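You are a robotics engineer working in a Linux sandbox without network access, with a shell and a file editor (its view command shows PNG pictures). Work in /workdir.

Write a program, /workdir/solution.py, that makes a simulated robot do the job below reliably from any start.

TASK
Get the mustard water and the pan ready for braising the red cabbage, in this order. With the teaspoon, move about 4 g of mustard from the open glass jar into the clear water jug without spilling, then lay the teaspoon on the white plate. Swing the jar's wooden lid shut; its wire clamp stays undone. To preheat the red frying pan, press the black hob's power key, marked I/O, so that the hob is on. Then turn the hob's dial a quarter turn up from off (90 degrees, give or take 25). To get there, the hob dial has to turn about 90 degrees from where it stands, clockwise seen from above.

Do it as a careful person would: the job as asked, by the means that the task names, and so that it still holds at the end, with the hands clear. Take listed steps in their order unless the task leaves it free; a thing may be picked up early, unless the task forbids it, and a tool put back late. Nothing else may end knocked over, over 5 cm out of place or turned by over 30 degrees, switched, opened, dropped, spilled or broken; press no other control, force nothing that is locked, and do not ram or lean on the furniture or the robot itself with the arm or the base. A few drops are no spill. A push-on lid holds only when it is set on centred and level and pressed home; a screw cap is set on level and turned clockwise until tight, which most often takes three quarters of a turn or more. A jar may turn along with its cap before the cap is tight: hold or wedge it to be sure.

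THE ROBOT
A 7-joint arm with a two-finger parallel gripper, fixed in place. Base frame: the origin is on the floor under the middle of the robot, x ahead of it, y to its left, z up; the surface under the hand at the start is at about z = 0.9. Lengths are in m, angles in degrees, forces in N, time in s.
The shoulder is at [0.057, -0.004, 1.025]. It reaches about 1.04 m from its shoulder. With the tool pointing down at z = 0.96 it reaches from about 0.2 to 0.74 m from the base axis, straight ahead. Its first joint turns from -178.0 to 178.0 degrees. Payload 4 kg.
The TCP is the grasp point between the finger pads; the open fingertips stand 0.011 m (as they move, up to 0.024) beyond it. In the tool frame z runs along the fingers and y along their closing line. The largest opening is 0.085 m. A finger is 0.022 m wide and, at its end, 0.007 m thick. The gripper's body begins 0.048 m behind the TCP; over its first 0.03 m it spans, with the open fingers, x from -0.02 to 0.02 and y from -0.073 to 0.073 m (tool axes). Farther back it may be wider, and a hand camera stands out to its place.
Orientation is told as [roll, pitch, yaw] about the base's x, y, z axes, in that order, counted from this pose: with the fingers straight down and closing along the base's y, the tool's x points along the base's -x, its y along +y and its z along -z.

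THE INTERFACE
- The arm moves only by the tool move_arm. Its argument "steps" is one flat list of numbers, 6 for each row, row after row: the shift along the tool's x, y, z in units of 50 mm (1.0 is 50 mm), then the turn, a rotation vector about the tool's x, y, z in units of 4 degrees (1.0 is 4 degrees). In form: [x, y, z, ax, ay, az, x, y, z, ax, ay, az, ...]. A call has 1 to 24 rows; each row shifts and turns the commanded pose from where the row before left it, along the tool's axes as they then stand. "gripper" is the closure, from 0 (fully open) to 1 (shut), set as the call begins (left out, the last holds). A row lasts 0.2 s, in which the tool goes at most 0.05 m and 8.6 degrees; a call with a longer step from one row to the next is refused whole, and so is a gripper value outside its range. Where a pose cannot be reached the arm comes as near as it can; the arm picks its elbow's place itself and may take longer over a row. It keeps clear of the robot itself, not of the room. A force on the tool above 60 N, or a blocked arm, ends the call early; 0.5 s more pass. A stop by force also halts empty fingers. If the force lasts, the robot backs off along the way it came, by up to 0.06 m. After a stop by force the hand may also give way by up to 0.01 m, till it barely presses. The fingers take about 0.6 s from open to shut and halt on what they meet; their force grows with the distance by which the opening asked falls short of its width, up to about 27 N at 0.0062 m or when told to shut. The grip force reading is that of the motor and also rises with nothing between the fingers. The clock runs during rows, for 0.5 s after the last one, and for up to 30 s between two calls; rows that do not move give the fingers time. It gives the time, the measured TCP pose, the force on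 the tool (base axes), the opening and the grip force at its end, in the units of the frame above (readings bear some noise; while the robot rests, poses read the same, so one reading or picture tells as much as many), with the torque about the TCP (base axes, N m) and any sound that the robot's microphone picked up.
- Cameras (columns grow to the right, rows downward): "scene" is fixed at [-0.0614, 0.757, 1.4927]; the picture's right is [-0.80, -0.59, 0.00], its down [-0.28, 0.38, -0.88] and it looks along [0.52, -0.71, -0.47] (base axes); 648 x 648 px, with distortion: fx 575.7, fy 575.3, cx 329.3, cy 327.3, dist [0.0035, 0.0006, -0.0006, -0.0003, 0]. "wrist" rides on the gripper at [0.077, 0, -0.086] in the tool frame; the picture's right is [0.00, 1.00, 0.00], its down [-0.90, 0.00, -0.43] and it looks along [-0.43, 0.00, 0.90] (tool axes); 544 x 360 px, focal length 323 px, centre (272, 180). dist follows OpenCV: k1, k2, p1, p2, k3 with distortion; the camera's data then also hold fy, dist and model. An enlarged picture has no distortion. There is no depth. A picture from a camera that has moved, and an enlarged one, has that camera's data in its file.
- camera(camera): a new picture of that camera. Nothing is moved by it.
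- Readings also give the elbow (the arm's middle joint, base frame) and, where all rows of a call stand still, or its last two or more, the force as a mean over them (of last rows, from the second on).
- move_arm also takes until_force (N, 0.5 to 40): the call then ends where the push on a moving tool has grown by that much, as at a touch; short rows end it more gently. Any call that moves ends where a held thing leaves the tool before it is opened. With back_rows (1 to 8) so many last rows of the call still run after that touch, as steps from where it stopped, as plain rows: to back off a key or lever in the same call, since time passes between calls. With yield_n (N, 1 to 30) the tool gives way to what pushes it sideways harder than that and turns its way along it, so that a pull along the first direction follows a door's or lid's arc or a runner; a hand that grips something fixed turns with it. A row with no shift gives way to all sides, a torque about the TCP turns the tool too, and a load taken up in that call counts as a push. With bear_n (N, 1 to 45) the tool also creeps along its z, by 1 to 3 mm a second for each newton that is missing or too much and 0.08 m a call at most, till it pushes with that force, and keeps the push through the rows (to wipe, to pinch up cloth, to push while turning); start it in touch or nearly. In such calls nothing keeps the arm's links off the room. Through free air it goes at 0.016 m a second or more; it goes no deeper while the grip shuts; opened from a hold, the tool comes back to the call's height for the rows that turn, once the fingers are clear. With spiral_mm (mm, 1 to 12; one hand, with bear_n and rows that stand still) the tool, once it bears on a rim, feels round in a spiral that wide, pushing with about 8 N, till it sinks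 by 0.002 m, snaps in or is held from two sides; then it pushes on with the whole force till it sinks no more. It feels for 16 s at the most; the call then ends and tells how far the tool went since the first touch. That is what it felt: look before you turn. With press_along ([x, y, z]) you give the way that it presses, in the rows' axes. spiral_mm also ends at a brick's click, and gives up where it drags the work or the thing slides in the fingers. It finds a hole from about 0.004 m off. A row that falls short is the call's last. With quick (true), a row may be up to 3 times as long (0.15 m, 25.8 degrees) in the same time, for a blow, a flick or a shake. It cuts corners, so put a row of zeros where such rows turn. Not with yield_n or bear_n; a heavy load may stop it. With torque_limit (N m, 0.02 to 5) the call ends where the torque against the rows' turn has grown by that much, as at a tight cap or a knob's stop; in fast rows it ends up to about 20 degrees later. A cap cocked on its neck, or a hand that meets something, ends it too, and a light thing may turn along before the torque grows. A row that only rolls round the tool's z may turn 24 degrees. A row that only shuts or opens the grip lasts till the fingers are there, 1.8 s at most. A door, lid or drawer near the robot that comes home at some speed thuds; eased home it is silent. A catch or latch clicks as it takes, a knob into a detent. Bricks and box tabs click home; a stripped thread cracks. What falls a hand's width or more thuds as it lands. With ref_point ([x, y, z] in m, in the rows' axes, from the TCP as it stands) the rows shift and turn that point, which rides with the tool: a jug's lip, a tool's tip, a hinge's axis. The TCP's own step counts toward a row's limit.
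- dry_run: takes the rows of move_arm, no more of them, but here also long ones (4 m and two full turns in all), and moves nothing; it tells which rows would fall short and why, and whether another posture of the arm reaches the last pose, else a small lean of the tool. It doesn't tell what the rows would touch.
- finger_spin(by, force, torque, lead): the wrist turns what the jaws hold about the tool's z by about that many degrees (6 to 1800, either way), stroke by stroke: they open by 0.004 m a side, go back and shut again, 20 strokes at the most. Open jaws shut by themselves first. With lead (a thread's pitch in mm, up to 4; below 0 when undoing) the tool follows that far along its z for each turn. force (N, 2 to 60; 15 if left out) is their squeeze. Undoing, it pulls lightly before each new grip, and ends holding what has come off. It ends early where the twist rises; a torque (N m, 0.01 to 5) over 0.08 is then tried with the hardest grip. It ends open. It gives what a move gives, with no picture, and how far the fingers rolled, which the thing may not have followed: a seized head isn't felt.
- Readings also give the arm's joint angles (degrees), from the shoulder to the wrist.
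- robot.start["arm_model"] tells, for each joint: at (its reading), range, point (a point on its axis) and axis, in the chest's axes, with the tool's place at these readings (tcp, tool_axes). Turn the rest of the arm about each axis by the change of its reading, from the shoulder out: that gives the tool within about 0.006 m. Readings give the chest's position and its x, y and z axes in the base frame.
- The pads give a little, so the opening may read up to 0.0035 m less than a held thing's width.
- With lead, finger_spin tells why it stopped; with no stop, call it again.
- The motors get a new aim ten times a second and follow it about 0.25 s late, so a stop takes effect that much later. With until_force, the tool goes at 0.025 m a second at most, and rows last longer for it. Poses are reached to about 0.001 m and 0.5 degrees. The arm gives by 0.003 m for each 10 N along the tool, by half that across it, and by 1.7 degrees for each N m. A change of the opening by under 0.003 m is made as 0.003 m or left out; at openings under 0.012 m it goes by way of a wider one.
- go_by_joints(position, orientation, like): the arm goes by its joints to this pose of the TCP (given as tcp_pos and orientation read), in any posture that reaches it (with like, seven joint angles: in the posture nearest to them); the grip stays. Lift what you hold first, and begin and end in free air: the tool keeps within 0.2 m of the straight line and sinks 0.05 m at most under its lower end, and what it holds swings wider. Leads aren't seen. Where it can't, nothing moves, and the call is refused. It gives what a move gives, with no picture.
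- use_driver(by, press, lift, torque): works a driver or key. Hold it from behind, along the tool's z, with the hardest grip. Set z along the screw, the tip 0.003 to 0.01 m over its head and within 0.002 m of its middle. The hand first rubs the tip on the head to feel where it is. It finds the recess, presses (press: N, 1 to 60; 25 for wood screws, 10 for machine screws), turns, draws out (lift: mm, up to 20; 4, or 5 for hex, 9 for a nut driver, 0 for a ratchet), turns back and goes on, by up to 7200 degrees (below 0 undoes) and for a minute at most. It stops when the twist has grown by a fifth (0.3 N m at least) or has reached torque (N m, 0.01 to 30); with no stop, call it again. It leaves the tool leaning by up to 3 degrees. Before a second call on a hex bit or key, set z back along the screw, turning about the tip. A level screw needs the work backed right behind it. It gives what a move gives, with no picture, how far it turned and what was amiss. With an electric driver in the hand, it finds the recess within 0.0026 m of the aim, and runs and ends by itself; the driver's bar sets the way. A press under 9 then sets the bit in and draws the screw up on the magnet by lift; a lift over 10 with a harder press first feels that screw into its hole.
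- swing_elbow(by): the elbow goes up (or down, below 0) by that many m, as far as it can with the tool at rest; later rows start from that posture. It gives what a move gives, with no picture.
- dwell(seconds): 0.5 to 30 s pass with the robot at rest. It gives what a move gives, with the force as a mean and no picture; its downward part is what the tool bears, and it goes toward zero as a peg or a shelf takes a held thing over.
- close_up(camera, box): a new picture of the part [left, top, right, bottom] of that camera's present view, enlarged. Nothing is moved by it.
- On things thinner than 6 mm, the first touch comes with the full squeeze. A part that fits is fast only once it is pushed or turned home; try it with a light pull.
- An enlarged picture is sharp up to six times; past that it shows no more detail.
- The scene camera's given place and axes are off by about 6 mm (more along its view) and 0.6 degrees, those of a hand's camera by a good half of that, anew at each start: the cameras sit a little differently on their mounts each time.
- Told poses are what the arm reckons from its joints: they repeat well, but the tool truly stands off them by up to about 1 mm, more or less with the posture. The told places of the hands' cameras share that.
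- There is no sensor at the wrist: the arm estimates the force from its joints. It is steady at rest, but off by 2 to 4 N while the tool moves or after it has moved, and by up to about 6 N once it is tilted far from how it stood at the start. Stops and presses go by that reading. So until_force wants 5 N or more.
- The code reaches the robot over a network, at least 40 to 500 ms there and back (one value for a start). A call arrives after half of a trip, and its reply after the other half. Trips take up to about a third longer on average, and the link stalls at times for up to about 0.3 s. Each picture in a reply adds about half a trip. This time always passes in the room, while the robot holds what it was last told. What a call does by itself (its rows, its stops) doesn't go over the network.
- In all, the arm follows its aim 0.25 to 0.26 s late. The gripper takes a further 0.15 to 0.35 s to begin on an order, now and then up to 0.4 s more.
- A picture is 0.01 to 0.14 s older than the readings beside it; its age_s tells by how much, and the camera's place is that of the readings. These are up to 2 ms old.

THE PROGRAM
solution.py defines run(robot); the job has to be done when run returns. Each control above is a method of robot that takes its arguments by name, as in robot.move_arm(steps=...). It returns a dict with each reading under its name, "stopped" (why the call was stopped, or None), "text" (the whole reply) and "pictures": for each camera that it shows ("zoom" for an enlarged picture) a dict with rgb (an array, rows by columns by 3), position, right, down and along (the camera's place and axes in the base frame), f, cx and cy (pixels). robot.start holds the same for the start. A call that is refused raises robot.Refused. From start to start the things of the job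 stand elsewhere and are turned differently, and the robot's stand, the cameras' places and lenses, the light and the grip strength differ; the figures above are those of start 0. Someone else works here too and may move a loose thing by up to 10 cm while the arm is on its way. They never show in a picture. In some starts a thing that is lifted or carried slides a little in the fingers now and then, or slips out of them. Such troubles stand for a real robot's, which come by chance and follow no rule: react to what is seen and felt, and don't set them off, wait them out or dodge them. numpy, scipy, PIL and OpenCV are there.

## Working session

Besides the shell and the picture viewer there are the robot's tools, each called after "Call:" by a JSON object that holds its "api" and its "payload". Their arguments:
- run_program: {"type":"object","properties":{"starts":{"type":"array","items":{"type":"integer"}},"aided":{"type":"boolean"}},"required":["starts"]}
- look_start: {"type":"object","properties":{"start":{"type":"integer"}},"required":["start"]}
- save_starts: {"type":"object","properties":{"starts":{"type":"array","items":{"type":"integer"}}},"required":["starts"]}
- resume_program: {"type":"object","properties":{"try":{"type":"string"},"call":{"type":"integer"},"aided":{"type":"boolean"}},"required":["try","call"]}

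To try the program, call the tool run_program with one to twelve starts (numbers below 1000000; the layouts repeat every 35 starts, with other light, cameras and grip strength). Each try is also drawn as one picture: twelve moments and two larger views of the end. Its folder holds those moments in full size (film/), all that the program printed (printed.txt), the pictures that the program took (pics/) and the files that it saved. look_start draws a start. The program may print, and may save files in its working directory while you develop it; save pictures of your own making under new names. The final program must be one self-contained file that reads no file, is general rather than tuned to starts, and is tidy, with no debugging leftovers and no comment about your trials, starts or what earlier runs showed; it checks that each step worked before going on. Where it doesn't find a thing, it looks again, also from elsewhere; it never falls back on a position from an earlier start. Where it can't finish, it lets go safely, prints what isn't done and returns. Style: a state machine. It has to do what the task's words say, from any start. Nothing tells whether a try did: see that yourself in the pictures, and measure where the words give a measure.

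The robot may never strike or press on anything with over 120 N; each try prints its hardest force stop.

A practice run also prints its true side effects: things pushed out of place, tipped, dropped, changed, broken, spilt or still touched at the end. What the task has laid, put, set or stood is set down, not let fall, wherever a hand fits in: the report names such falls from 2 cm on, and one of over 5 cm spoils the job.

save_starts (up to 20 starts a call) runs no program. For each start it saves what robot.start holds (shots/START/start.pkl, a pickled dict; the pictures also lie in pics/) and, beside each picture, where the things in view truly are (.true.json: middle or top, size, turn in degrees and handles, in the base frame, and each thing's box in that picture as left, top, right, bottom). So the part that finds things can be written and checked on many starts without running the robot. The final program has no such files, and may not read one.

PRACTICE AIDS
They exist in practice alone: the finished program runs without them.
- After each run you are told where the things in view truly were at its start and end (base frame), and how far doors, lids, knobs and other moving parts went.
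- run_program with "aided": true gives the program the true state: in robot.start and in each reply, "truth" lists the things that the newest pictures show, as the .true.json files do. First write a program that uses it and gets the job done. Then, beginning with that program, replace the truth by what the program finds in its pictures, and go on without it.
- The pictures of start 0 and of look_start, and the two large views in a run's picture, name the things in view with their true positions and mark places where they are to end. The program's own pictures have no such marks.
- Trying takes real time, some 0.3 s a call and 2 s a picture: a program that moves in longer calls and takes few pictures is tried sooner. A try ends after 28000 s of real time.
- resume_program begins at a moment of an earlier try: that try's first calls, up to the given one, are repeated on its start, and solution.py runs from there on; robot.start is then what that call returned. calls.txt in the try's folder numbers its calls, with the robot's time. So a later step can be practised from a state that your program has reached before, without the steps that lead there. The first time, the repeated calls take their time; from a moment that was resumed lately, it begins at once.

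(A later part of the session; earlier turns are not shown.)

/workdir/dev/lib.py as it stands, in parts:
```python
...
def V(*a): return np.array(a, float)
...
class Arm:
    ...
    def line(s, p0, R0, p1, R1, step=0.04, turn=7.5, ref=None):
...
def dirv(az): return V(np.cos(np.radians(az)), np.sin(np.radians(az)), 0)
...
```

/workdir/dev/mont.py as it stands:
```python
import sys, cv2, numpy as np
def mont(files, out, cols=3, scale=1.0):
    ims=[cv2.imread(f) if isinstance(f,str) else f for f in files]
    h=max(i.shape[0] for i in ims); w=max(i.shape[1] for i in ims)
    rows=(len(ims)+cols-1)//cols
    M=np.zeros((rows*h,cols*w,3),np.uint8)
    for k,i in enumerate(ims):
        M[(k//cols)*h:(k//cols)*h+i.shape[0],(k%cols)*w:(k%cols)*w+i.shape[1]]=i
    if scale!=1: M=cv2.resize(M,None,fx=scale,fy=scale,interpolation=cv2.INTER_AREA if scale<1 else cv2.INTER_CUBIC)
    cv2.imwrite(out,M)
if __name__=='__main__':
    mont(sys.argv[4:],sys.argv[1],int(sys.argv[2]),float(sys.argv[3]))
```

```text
.587, -0.345, 0.953]], 'moves': 'slides', 'axis': [0.0, 0.0, -1.0], 'now': -0.0, 'shut_open': [0.0, 0.002]}, {'name': 'hob dial', 'centre': [0.587, -0.535, 0.965], 'handles': [[0.587, -0.535, 0.969]], 'moves': 'turns', 'axis': [0.0, 0.0, -1.0], 'pivot': [0.587, -0.535, 0.953], 'now': 0.0, 'shut_open': [0.0, 235.0]}, {'name': 'heap of mustard', 'centre': [0.595, 0.094, 0.927], 'corners': [[0.619, 0.087, 0.931], [0.601, 0.117, 0.931], [0.57, 0.099, 0.931], [0.593, 0.069, 0.926]], 'top_z': 0.957}, {'name': 'little mustard dish', 'centre': [0.595, 0.093, 0.918], 'size': [0.06, 0.06, 0.035], 'yaw': -92.0, 'tilt': 0, 'foot_top_z': [0.901, 0.936]}, {'name': 'silicone turner', 'centre': [0.647, -0.215, 0.908], 'size': [0.325, 0.068, 0.016], 'yaw': 180.0, 'tilt': 0, 'foot_top_z': [0.9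, 0.916], 'handles': [[0.575, -0.215, 0.908]]}], 'pictures': {}}
joints [0.3102 0.3574 1.3354] None [52.5, -2.6, -2.1, 65.3, -0.2, 82.6, 0.1] 9.1 [0.3101 0.3573 1.3353]
go [0.4699 0.1492 1.3354] [   0.   35. -160.] err 1.6 mm 0.4 deg F [-0.5, 0.9, 0.7] w 0.0851 q [35.3, -3.2, 14.2, 65.8, 1.0, 82.1, -0.7] t 12.4
go [ 0.4814 -0.1129  1.3354] [  0.  35. 165.] err 0.3 mm 0.4 deg F [0.1, 1.2, 0.4] w 0.0851 q [18.5, -4.3, 29.9, 66.5, 3.5, 82.2, -2.0] t 15.0
go [ 0.3404 -0.3342  1.3354] [ -0.  35. 130.] err 1.0 mm 0.4 deg F [-0.4, 2.3, 0.2] w 0.0851 q [9.0, -7.1, 48.3, 67.1, 10.9, 82.5, -7.2] t 18.5
go [ 0.3696 -0.4094  1.1592] [  0.   25.5 127.1] err 1.4 mm 0.3 deg F [-0.6, 1.4, -0.8] w 0.0851 q [-5.1, 12.9, 62.2, 82.7, -17.4, 66.7, 14.6] t 20.8
plate 25.5 [-52.899    8.9762   0.      81.3258   0.      64.1981   0.    ]
go [ 0.5623 -0.4194  1.1277] [  0.   25.5 140.1] err 1.5 mm 0.2 deg F [-2.0, 1.6, -1.0] w 0.0851 q [-16.1, 34.1, 50.6, 58.4, -33.8, 73.3, 18.4] t 23.6
hob 25.5 [-39.859   29.4909   0.      57.5562  -0.      67.453    0.    ]
go [ 0.3087 -0.0883  1.1892] [  0.   25.5 160.5] err 2.1 mm 0.3 deg F [-1.2, 1.1, 0.7] w 0.0851 q [16.1, -27.6, 14.7, 104.4, 16.0, 78.3, -20.9] t 28.0
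jug 25.5 [-19.5367 -24.9497   0.     103.4925  -0.      75.9573   0.    ]
go [0.6188 0.143  1.1392] [   0.    25.5 -165.6] err 1.3 mm 0.2 deg F [-0.4, 1.4, -1.0] w 0.0851 q [22.1, 17.8, 11.8, 73.8, -5.4, 63.4, 3.9] t 32.0
jar 25.5 [14.3557 17.8846  0.     73.2971 -0.     63.3183  0.    ]
go [0.3521 0.1143 1.1462] [   0.    25.5 -158.6] err 1.3 mm 0.3 deg F [0.2, 0.6, 0.1] w 0.0851 q [29.7, -18.8, 5.1, 108.4, 3.3, 64.7, -4.1] t 35.8
spoon 25.5 [ 21.3706 -18.5729   0.     108.19     0.      64.8829   0.    ]

start 13: the program ran to its end; ended at 31 s after 21 calls; force stops 0; side effects: none; picture: runs/008_start13/film.png
truly, at the start (base frame, m): teaspoon middle [0.442, 0.438, 0.907], turned 131.0 degrees; clip-top mustard jar middle [0.7, 0.451, 0.957], turned -76.0 degrees; water jug middle [0.344, 0.25, 0.972], turned -99.0 degrees; side plate middle [0.472, -0.204, 0.91], turned -84.0 degrees; wooden jar lid middle [0.72, 0.372, 1.022], turned to 125.0 degrees (shut 0.0, open 125.0); hob power key middle [0.637, -0.045, 0.952], slid to -0.0 (shut 0.0, open 0.002); hob dial middle [0.637, -0.235, 0.965], turned to 0.0 degrees (shut 0.0, open 235.0)
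truly, at the end (base frame, m): teaspoon middle [0.442, 0.438, 0.907], turned 131.0 degrees; clip-top mustard jar middle [0.7, 0.451, 0.957], turned -76.0 degrees; water jug middle [0.344, 0.25, 0.972], turned -99.0 degrees; side plate middle [0.472, -0.204, 0.91], turned -84.0 degrees; wooden jar lid middle [0.72, 0.372, 1.022], turned to 125.0 degrees (shut 0.0, open 125.0); hob power key middle [0.637, -0.045, 0.952], slid to -0.0 (shut 0.0, open 0.002); hob dial middle [0.637, -0.235, 0.965], turned to 0.0 degrees (shut 0.0, open 235.0); wire clamp lever middle [0.687, 0.501, 1.017], turned to 155.0 degrees (shut 0.0, open 155.0); wire clamp loop middle [0.684, 0.513, 1.006], turned to 235.0 degrees (shut 0.0, open 235.0); heap of mustard middle [0.645, 0.394, 0.927]; wire clamp bow middle [0.68, 0.527, 1.007], slid to -0.0 (shut 0.0, open 0.009); little mustard dish middle [0.645, 0.393, 0.918], turned -92.0 degrees; frankfurter sausage middle [0.7, 0.347, 0.927]; hot dog bun middle [0.706, 0.34, 0.931]; burlap cloth middle [0.714, 0.429, 0.901], its own corners [[0.517, 0.536, 0.901], [0.667, 0.209, 0.901], [0.912, 0.322, 0.901], [0.765, 0.65, 0.901]], 100% lying open; utensil drawer middle [0.456, 0.35, 0.768], slid to 0.0 (shut 0.0, open 0.34)
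truly, parts that move: wooden jar lid turns from 0 (shut) to 125 (open) degrees: 125 at the start, 125 to 125 on the way, 125 at the end; hob power key slides from 0 (shut) to 2 (open) mm: -0 at the start, -0 to -0 on the way, -0 at the end; hob dial turns from 0 (shut) to 235 (open) degrees: 0 at the start, 0 to 0 on the way, 0 at the end; linen drawer slides from 0 (shut) to 340 (open) mm: 0 at the start, 0 to 0 on the way, 0 at the end; wire clamp lever turns from 0 (shut) to 155 (open) degrees: 155 at the start, 155 to 155 on the way, 155 at the end; wire clamp loop turns from 0 (shut) to 235 (open) degrees: 235 at the start, 235 to 235 on the way, 235 at the end; wire clamp bow slides from 0 (shut) to 9 (open) mm: -0 at the start, -0 to -0 on the way, -0 at the end; utensil drawer slides from 0 (shut) to 340 (open) mm: 0 at the start, 0 to 0 on the way, 0 at the end
73, 0.12, 0.145], 'yaw': -99.0, 'tilt': 0, 'foot_top_z': [0.9, 1.045], 'handles': [[0.332, 0.171, 0.98]]}, {'name': 'side plate', 'centre': [0.472, -0.204, 0.91], 'size': [0.2, 0.197, 0.02], 'yaw': -84.0, 'tilt': 0, 'foot_top_z': [0.9, 0.92]}, {'name': 'wooden jar lid', 'centre': [0.72, 0.372, 1.022], 'handles': [[0.722, 0.365, 1.031]], 'moves': 'turns', 'axis': [0.97, 0.25, 0.0], 'pivot': [0.71, 0.411, 1.001], 'now': 125.0, 'shut_open': [0.0, 125.0]}, {'name': 'hob power key', 'centre': [0.637, -0.045, 0.952], 'handles': [[0.637, -0.045, 0.953]], 'moves': 'slides', 'axis': [0.0, 0.0, -1.0], 'now': -0.0, 'shut_open': [0.0, 0.002]}, {'name': 'hob dial', 'centre': [0.637, -0.235, 0.965], 'handles': [[0.637, -0.235, 0.969]], 'moves': 'turns', 'axis': [0.0, 0.0, -1.0], 'pivot': [0.637, -0.235, 0.953], 'now': 0.0, 'shut_open': [0.0, 235.0]}], 'pictures': {}}
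joints [0.3102 0.3574 1.3354] None [59.8, -3.0, 4.5, 65.9, 0.4, 82.1, 0.1] 6.9 [0.31   0.3576 1.3352]
go [0.4699 0.1492 1.3354] [   0.   35. -160.] err 1.6 mm 0.5 deg F [-0.3, -0.7, -1.3] w 0.0852 q [37.0, -3.3, 15.5, 65.7, 1.8, 82.8, -1.3] t 9.5
go [ 0.4814 -0.1129  1.3354] [  0.  35. 165.] err 1.5 mm 0.4 deg F [1.6, -0.8, -0.3] w 0.0852 q [20.2, -4.3, 31.5, 66.5, 3.6, 82.2, -2.4] t 12.1
go [ 0.3404 -0.3342  1.3354] [ -0.  35. 130.] err 1.0 mm 0.2 deg F [0.2, 1.3, -0.2] w 0.0852 q [9.3, -7.0, 48.9, 66.9, 10.6, 82.7, -7.0] t 14.7
go [ 0.4432 -0.1897  1.1592] [  0.   25.5 153.7] err 0.9 mm 0.4 deg F [0.5, 0.0, -0.8] w 0.0852 q [16.0, -5.1, 38.6, 95.2, 5.1, 62.9, -4.3] t 17.4
plate 25.5 [-26.3421  -2.7203   0.      93.8749   0.      63.3455  -0.    ]
go [ 0.6057 -0.1324  1.1277] [  0.   25.5 166.4] err 0.6 mm 0.2 deg F [1.4, -1.4, 0.3] w 0.0852 q [14.2, 17.7, 40.2, 79.2, -17.0, 62.3, 13.0] t 19.6
hob 25.5 [-13.6384  15.8203   0.      78.261   -0.      60.4187   0.    ]
go [0.3199 0.2288 1.1892] [   0.    25.5 -138.6] err 1.9 mm 0.1 deg F [-0.3, -0.7, -0.8] w 0.0852 q [45.3, -14.0, 2.7, 97.4, 1.2, 70.9, -1.2] t 23.3
jug 25.5 [ 41.3569 -13.6727   0.      97.2604  -0.      70.9123   0.    ]
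go [0.6663 0.4273 1.1367] [   0.    29.5 -144.8] err 1.4 mm 0.6 deg F [0.8, -0.7, 0.9] w 0.0852 q [37.8, 42.5, 9.3, 34.4, -8.2, 74.3, 3.3] t 26.6
jar 29.5 [35.1719 42.2436  0.     34.9095 -0.     73.347   0.    ]
go [0.4209 0.4138 1.1462] [   0.    25.5 -131.1] err 1.3 mm 0.4 deg F [0.9, -0.6, -0.2] w 0.0852 q [51.6, 13.8, 3.6, 77.8, -1.1, 62.6, 0.6] t 29.7
spoon 25.5 [48.9068 13.9591  0.     77.3868  0.     63.154   0.    ]

start 17: the program ran to its end; ended at 40 s after 21 calls; force stops 0; side effects: none; picture: runs/008_start17/film.png
truly, at the start (base frame, m): teaspoon middle [0.416, 0.519, 0.907], turned -83.0 degrees; clip-top mustard jar middle [0.65, 0.351, 0.957], turned -76.0 degrees; water jug middle [0.282, 0.33, 0.972], turned 97.0 degrees; side plate middle [0.325, -0.274, 0.91], turned -88.0 degrees; wooden jar lid middle [0.67, 0.272, 1.022], turned to 125.0 degrees (shut 0.0, open 125.0); hob power key middle [0.587, -0.145, 0.952], slid to -0.0 (shut 0.0, open 0.002); hob dial middle [0.587, -0.335, 0.965], turned to 0.0 degrees (shut 0.0, open 235.0); silicone turner middle [0.647, -0.015, 0.908], turned 180.0 degrees
truly, at the end (base frame, m): teaspoon middle [0.416, 0.519, 0.907], turned -83.0 degrees; clip-top mustard jar middle [0.65, 0.351, 0.957], turned -76.0 degrees; water jug middle [0.282, 0.33, 0.972], turned 97.0 degrees; side plate middle [0.325, -0.274, 0.91], turned -88.0 degrees; wooden jar lid middle [0.67, 0.272, 1.022], turned to 125.0 degrees (shut 0.0, open 125.0); hob power key middle [0.587, -0.145, 0.952], slid to -0.0 (shut 0.0, open 0.002); hob dial middle [0.587, -0.335, 0.965], turned to 0.0 degrees (shut 0.0, open 235.0); wire clamp bow middle [0.63, 0.427, 1.007], slid to -0.0 (shut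 0.0, open 0.009); wire clamp loop middle [0.634, 0.413, 1.006], turned to 235.0 degrees (shut 0.0, open 235.0); wire clamp lever middle [0.637, 0.401, 1.017], turned to 155.0 degrees (shut 0.0, open 155.0); heap of mustard middle [0.595, 0.294, 0.927]; little mustard dish middle [0.595, 0.293, 0.918], turned -92.0 degrees; burlap cloth middle [0.664, 0.329, 0.901], its own corners [[0.467, 0.436, 0.901], [0.617, 0.109, 0.901], [0.862, 0.222, 0.901], [0.715, 0.55, 0.901]], 100% lying open; frankfurter sausage middle [0.65, 0.247, 0.927]; hot dog bun middle [0.656, 0.24, 0.931]
truly, parts that move: wooden jar lid turns from 0 (shut) to 125 (open) degrees: 125 at the start, 125 to 125 on the way, 125 at the end; hob power key slides from 0 (shut) to 2 (open) mm: -0 at the start, -0 to -0 on the way, -0 at the end; hob dial turns from 0 (shut) to 235 (open) degrees: 0 at the start, 0 to 0 on the way, 0 at the end; wire clamp lever turns from 0 (shut) to 155 (open) degrees: 155 at the start, 155 to 155 on the way, 155 at the end; wire clamp loop turns from 0 (shut) to 235 (open) degrees: 235 at the start, 235 to 235 on the way, 235 at the end; wire clamp bow slides from 0 (shut) to 9 (open) mm: -0 at the start, -0 to -0 on the way, -0 at the end
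 'yaw': -88.0, 'tilt': 0, 'foot_top_z': [0.9, 0.92]}, {'name': 'wooden jar lid', 'centre': [0.67, 0.272, 1.022], 'handles': [[0.672, 0.265, 1.031]], 'moves': 'turns', 'axis': [0.97, 0.25, 0.0], 'pivot': [0.66, 0.311, 1.001], 'now': 125.0, 'shut_open': [0.0, 125.0]}, {'name': 'hob power key', 'centre': [0.587, -0.145, 0.952], 'handles': [[0.587, -0.145, 0.953]], 'moves': 'slides', 'axis': [0.0, 0.0, -1.0], 'now': -0.0, 'shut_open': [0.0, 0.002]}, {'name': 'hob dial', 'centre': [0.587, -0.335, 0.965], 'handles': [[0.587, -0.335, 0.969]], 'moves': 'turns', 'axis': [0.0, 0.0, -1.0], 'pivot': [0.587, -0.335, 0.953], 'now': 0.0, 'shut_open': [0.0, 235.0]}, {'name': 'silicone turner', 'centre': [0.647, -0.015, 0.908], 'size': [0.325, 0.068, 0.016], 'yaw': 180.0, 'tilt': 0, 'foot_top_z': [0.9, 0.916], 'handles': [[0.575, -0.015, 0.908]]}], 'pictures': {}}
joints [0.3102 0.3574 1.3354] None [42.3, -2.6, -11.1, 65.3, -1.5, 82.3, 1.3] 9.3 [0.3101 0.3571 1.3352]
go [0.4699 0.1492 1.3354] [   0.   35. -160.] err 0.5 mm 0.1 deg F [-1.7, 2.5, -1.1] w 0.0853 q [25.8, -3.1, 5.5, 65.9, 0.4, 82.1, -0.2] t 12.8
go [ 0.4814 -0.1129  1.3354] [  0.  35. 165.] err 0.8 mm 0.1 deg F [-1.7, 1.7, 0.3] w 0.0853 q [9.4, -3.8, 21.9, 66.3, 2.7, 82.2, -1.8] t 15.4
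go [ 0.3404 -0.3342  1.3354] [ -0.  35. 130.] err 1.5 mm 0.3 deg F [-1.9, 2.1, -0.3] w 0.0853 q [-5.7, -4.8, 38.3, 66.1, 6.1, 82.9, -3.8] t 18.9
go [ 0.3027 -0.2509  1.1592] [  0.   25.5 134. ] err 1.0 mm 0.2 deg F [0.2, 0.7, 0.4] w 0.0853 q [-3.0, -17.6, 28.7, 103.8, 15.3, 66.9, -16.6] t 22.0
plate 25.5 [-45.9566 -13.5473   0.     102.655    0.      65.3923  -0.    ]
go [ 0.5577 -0.2267  1.1277] [  0.   25.5 155.5] err 2.0 mm 0.2 deg F [-1.5, 0.3, 0.7] w 0.0853 q [-1.5, 14.3, 31.3, 81.8, -11.5, 60.7, 9.3] t 25.4
hob 25.5 [-24.4849  13.7957   0.      80.98     0.      59.7243   0.    ]
go [0.2641 0.3033 1.1892] [   0.    25.5 -123.9] err 2.3 mm 0.4 deg F [-0.9, 1.1, -0.3] w 0.0853 q [34.9, -10.8, -15.1, 94.8, -5.7, 70.5, 6.1] t 30.8
jug 25.5 [ 56.0702 -11.0339   0.      95.3811   0.      70.1527   0.    ]
go [0.6223 0.3345 1.1392] [   0.    25.5 -149.3] err 2.7 mm 0.6 deg F [-0.1, 0.0, 0.9] w 0.0853 q [28.5, 29.7, -4.8, 55.2, 3.2, 69.4, -1.3] t 35.0
jar 25.5 [30.7491 29.6138  0.     55.251  -0.     69.6352  0.    ]
go [0.3978 0.4925 1.1462] [   0.    25.5 -124.4] err 1.8 mm 0.3 deg F [-0.3, 0.8, 0.4] w 0.0853 q [48.3, 21.5, -11.3, 67.3, 5.7, 66.0, -3.7] t 39.0
spoon 25.5 [55.5524 20.8414  0.     67.752   0.     65.9066  0.    ]
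```

```bash
cd /workdir; head -c 700 runs/008_start0/printed.txt; echo; python3 dev/mont.py view/a.png 4 0.8 runs/008_start{11,12,17}/look{0,1,2,3}.png; python3 dev/mont.py view/b.png 5 0.7 runs/008_start{11,3,10,13}/{plate,hob,jug,jar_z,spoon_z}.png
```

```text
{'stopped': None, 'text': 'would fall short: row 1 (row 1: joint 6, 7 at its end (1 is at the shoulder); short by 0.466 m and 94.0 degrees; another posture of the arm reaches the last pose)', 'would fall short': 'row 1 (row 1: joint 6, 7 at its end (1 is at the shoulder); short by 0.466 m and 94.0 degrees; another posture of the arm reaches the last pose)', 'truth': [{'name': 'teaspoon', 'centre': [0.26, 0.294, 0.907], 'size': [0.14, 0.029, 0.014], 'yaw': -101.0, 'tilt': 0, 'foot_top_z': [0.9, 0.914], 'handles': [[0.264, 0.313, 0.907]]}, {'name': 'clip-top mustard jar', 'centre': [0.65, 0.351, 0.957], 'size': [0.084, 0.065, 0.112], 'yaw': -76.0, 'tilt': 0, 'foot_top_z': [0.901, 1.013]}, {'na
```

View /workdir/view/a.png

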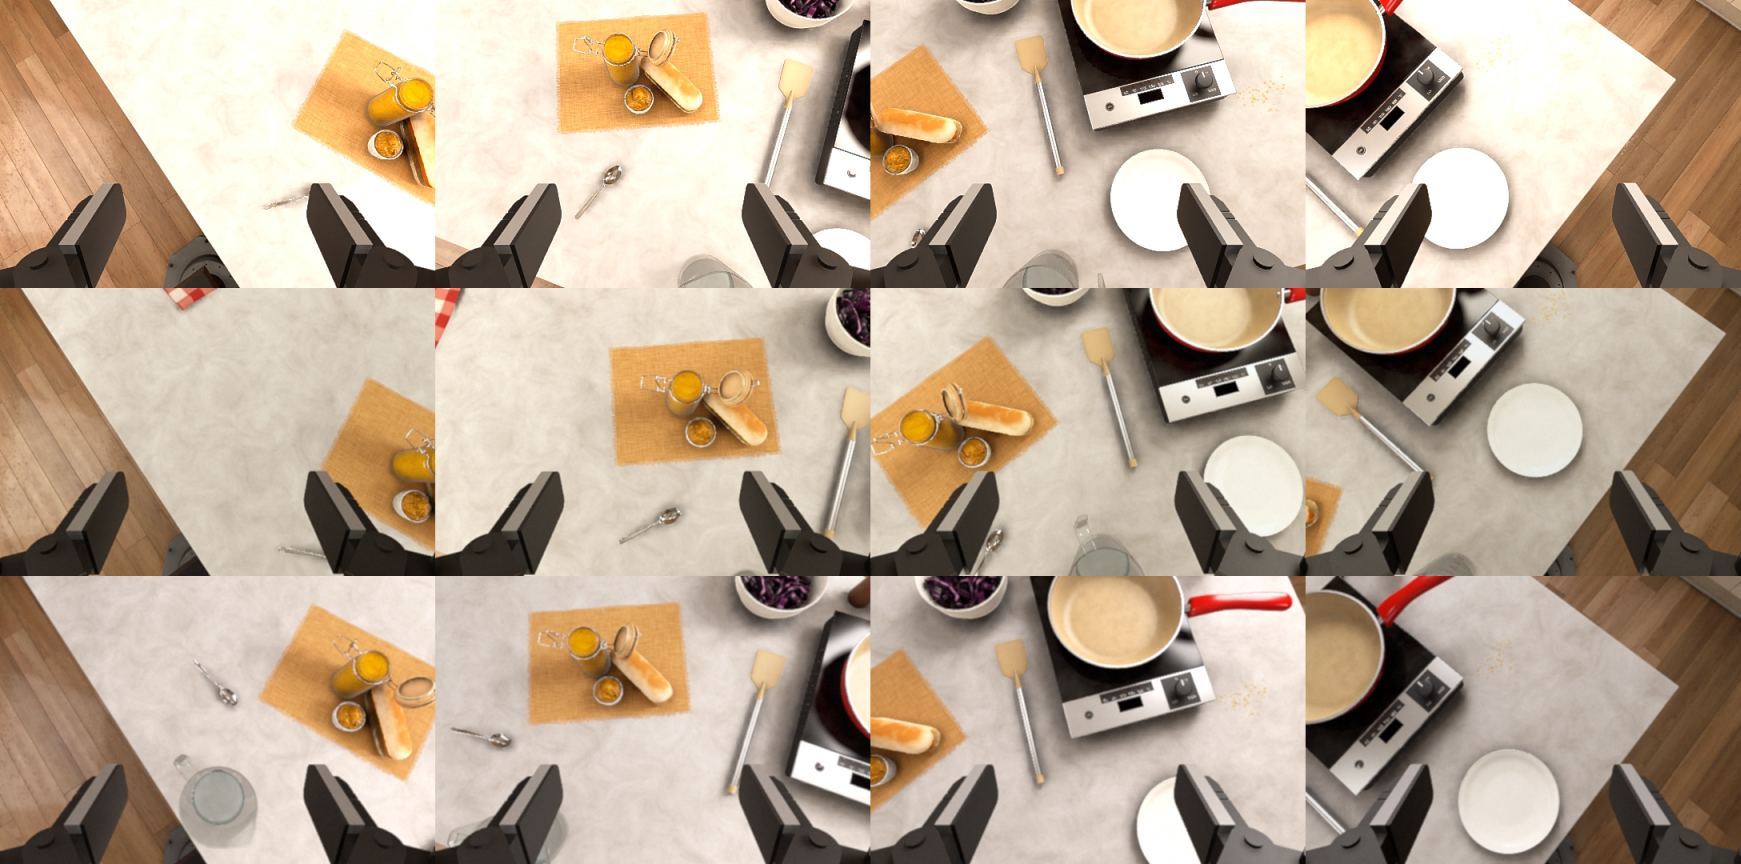

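View /workdir/view/b.png

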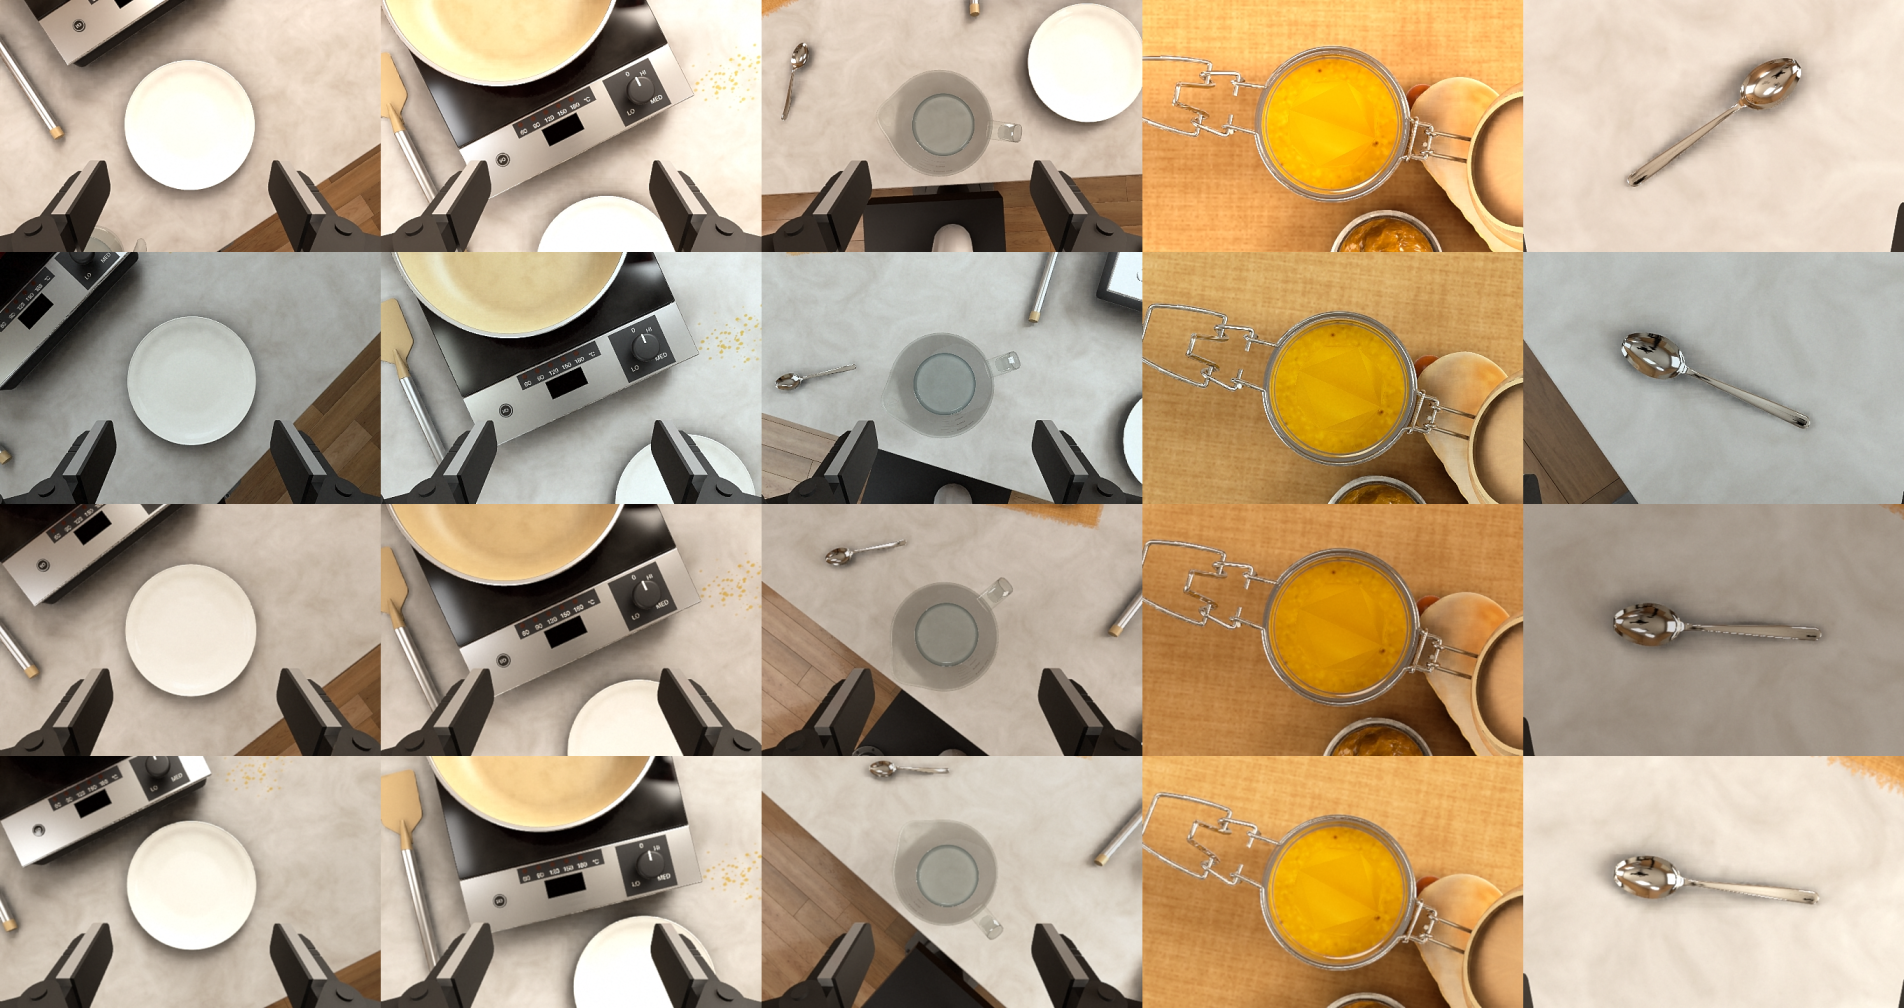

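```bash
cd /workdir; cat >> dev/lib.py <<'E'
def plane(pic, origin, ex, ey, nx, ny):
    """rectify: pixel (i,j) -> origin + i*ex + j*ey"""
    M = np.array([pic['right'], pic['down'], pic['along']])
    Kc = np.array([[pic['f'], 0, pic['cx'] - 0.5], [0, pic['f'], pic['cy'] - 0.5], [0, 0, 1]])
    H = Kc @ M @ np.c_[ex, ey, origin - pic['position']]
    return cv2.warpPerspective(pic['rgb'], H, (nx, ny), flags=cv2.INTER_CUBIC | cv2.WARP_INVERSE_MAP)
def gridview(pic, c, ex, ey, hx, hy, res, every=0.01):
    nx, ny = int(2 * hx / res) + 1, int(2 * hy / res) + 1
    im = plane(pic, c - hx * ex - hy * ey, ex * res, ey * res, nx, ny)[:, :, ::-1].copy()
    for a in np.arange(-int(hx / every), int(hx / every) + 1) * every:
        i = int(round((a + hx) / res)); cv2.line(im, (i, 0), (i, 8), (255, 0, 0), 1); cv2.putText(im, '%d' % round(a * 1000), (i - 10, 20), 0, 0.35, (255, 0, 0))
        for b in np.arange(-int(hy / every), int(hy / every) + 1) * every:
            im[int(round((b + hy) / res)), i] = (255, 0, 0); cv2.circle(im, (i, int(round((b + hy) / res))), 1, (255, 0, 0))
    for b in np.arange(-int(hy / every), int(hy / every) + 1) * every:
        cv2.putText(im, '%d' % round(b * 1000), (2, int(round((b + hy) / res)) + 4), 0, 0.35, (255, 0, 0))
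    return im
def load(n):
    d = pickle.load(open(n + '.pkl', 'rb')); d['T'] = {t['name']: t for t in d['truth']} if d.get('truth') else {}
    return d
E
cat > /tmp/t.py <<'E'
exec(open('dev/lib.py').read()); import sys; sys.path.insert(0,'dev'); from mont import mont
d=load('runs/003_start1/s5'); t=d['T']['teaspoon']; print(t, {k:v for k,v in d['pic'].items() if k!='rgb'})
a=gridview(d['pic'],V(*t['centre']),dirv(t['yaw']),V(0,0,-1),0.085,0.025,0.0002)
d=load('runs/008_start13/spoon_z'); t=d['T']['teaspoon']
b=gridview(d['pic'],V(*t['centre'][:2],0.909),dirv(t['yaw']),dirv(t['yaw']-90),0.085,0.025,0.0002)
d=load('runs/002_start0/sc_jar'); t=d['T']['clip-top mustard jar']
c=gridview(d['pic'],V(0.65,0.351,1.0),-dirv(104),V(0,0,-1),0.11,0.06,0.00026)
d=load('runs/008_start3/jar'); t=d['T']['clip-top mustard jar']
e=gridview(d['pic'],V(0.65,0.351,1.013),-dirv(104),-dirv(14),0.11,0.05,0.00026)
mont([np.vstack([a,b]),c],'view/a.png',2)
d=load('runs/008_start3/jar_z')
f=gridview(d['pic'],V(0.65,0.351,1.013),-dirv(104),-dirv(14),0.045,0.045,0.000117)
d=load('runs/008_start13/hob'); k=d['T']['hob power key']['centre']
g=gridview(d['pic'],V(k[0],k[1]-0.095,0.952),V(0,-1,0),V(-1,0,0),0.17,0.06,0.0004)
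mont([np.vstack([e[:,:846],g[:,:846]]),f],'view/b.png',2)
E
python3 /tmp/t.py
```

```text
{'name': 'teaspoon', 'centre': [0.466, 0.402, 1.264], 'size': [0.14, 0.029, 0.014], 'yaw': 110.0, 'tilt': 0, 'foot_top_z': [1.257, 1.271], 'handles': [[0.473, 0.384, 1.264]]} {'position': array([1.374 , 0.7984, 1.4517]), 'right': array([-0.597 ,  0.8022,  0.    ]), 'down': array([ 0.225 ,  0.1675, -0.9599]), 'along': array([-0.77  , -0.5731, -0.2805]), 'f': 3519.3, 'cx': -477.6, 'cy': 651.6, 'age_s': 0.067}Traceback (most recent call last):
  File "/tmp/t.py", line 7, in <module>
    c=gridview(d['pic'],V(0.65,0.351,1.0),-dirv(104),V(0,0,-1),0.11,0.06,0.00026)
  File "<string>", line 109, in gridview
IndexError: index 462 is out of bounds for axis 0 with size 462
```

View /workdir/view/a.png

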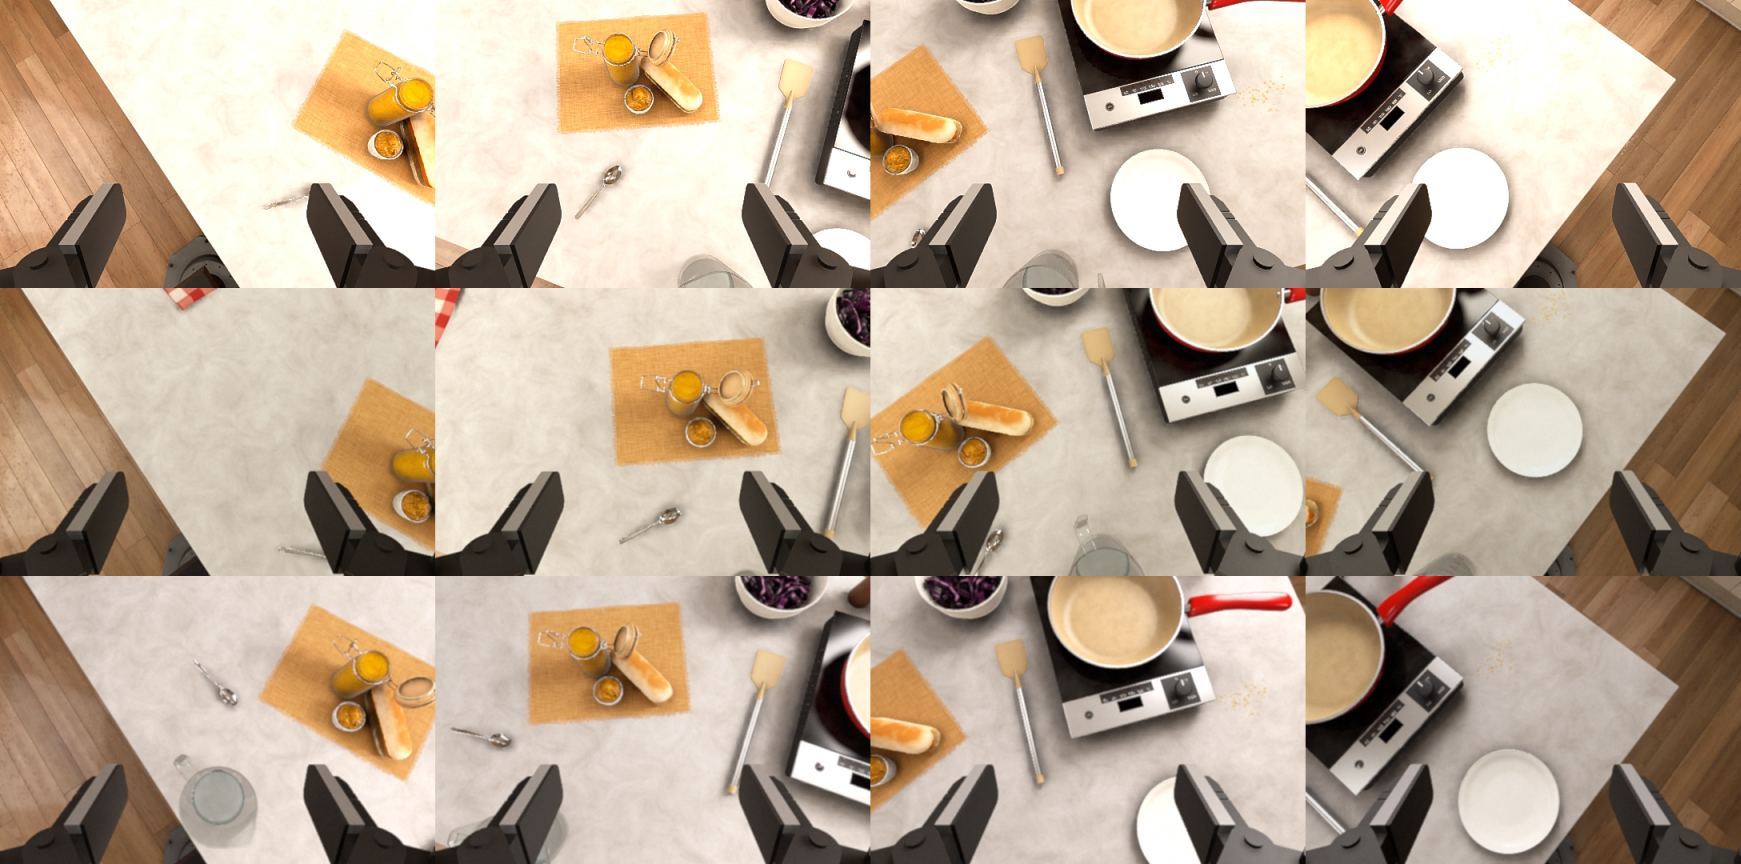

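View /workdir/view/b.png

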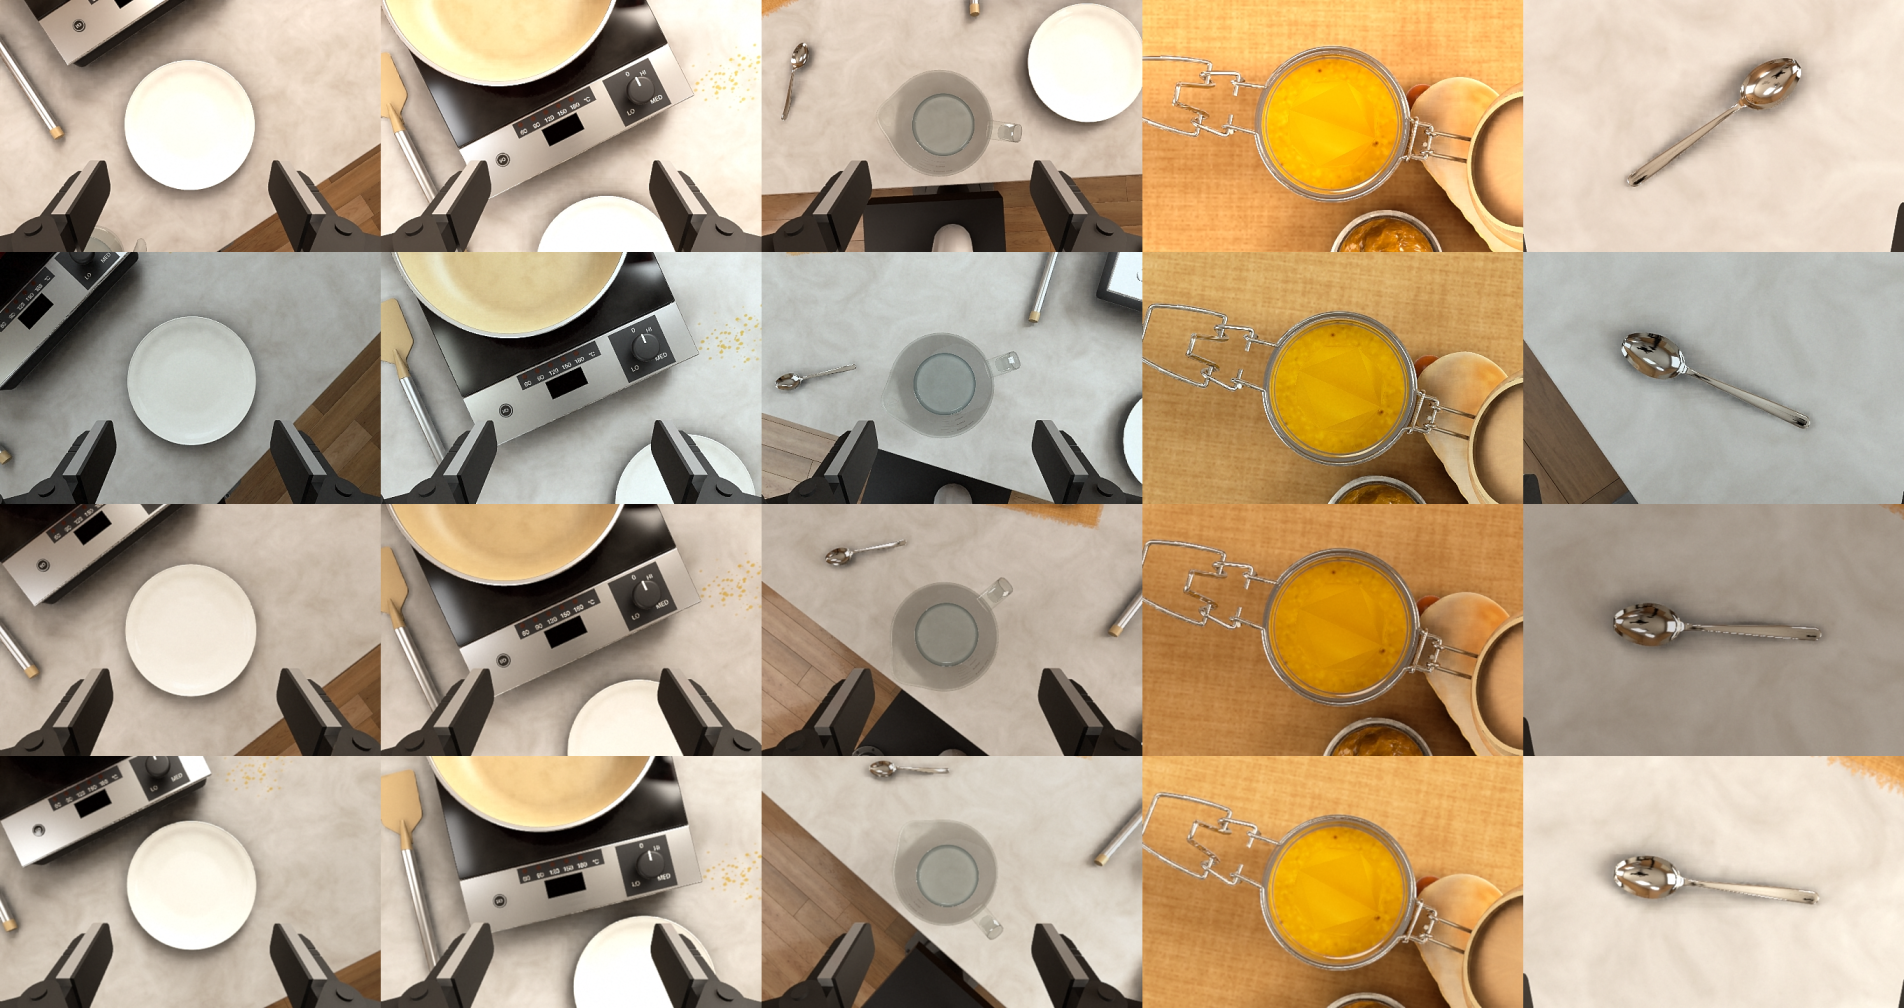

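```bash
cd /workdir; sed -i 's/im\[int(round((b + hy) \/ res)), i\] = (255, 0, 0); cv2.circle/cv2.circle/' dev/lib.py; rm view/*.png; python3 /tmp/t.py >/dev/null && ls view
```

```text
a.png
b.png
```

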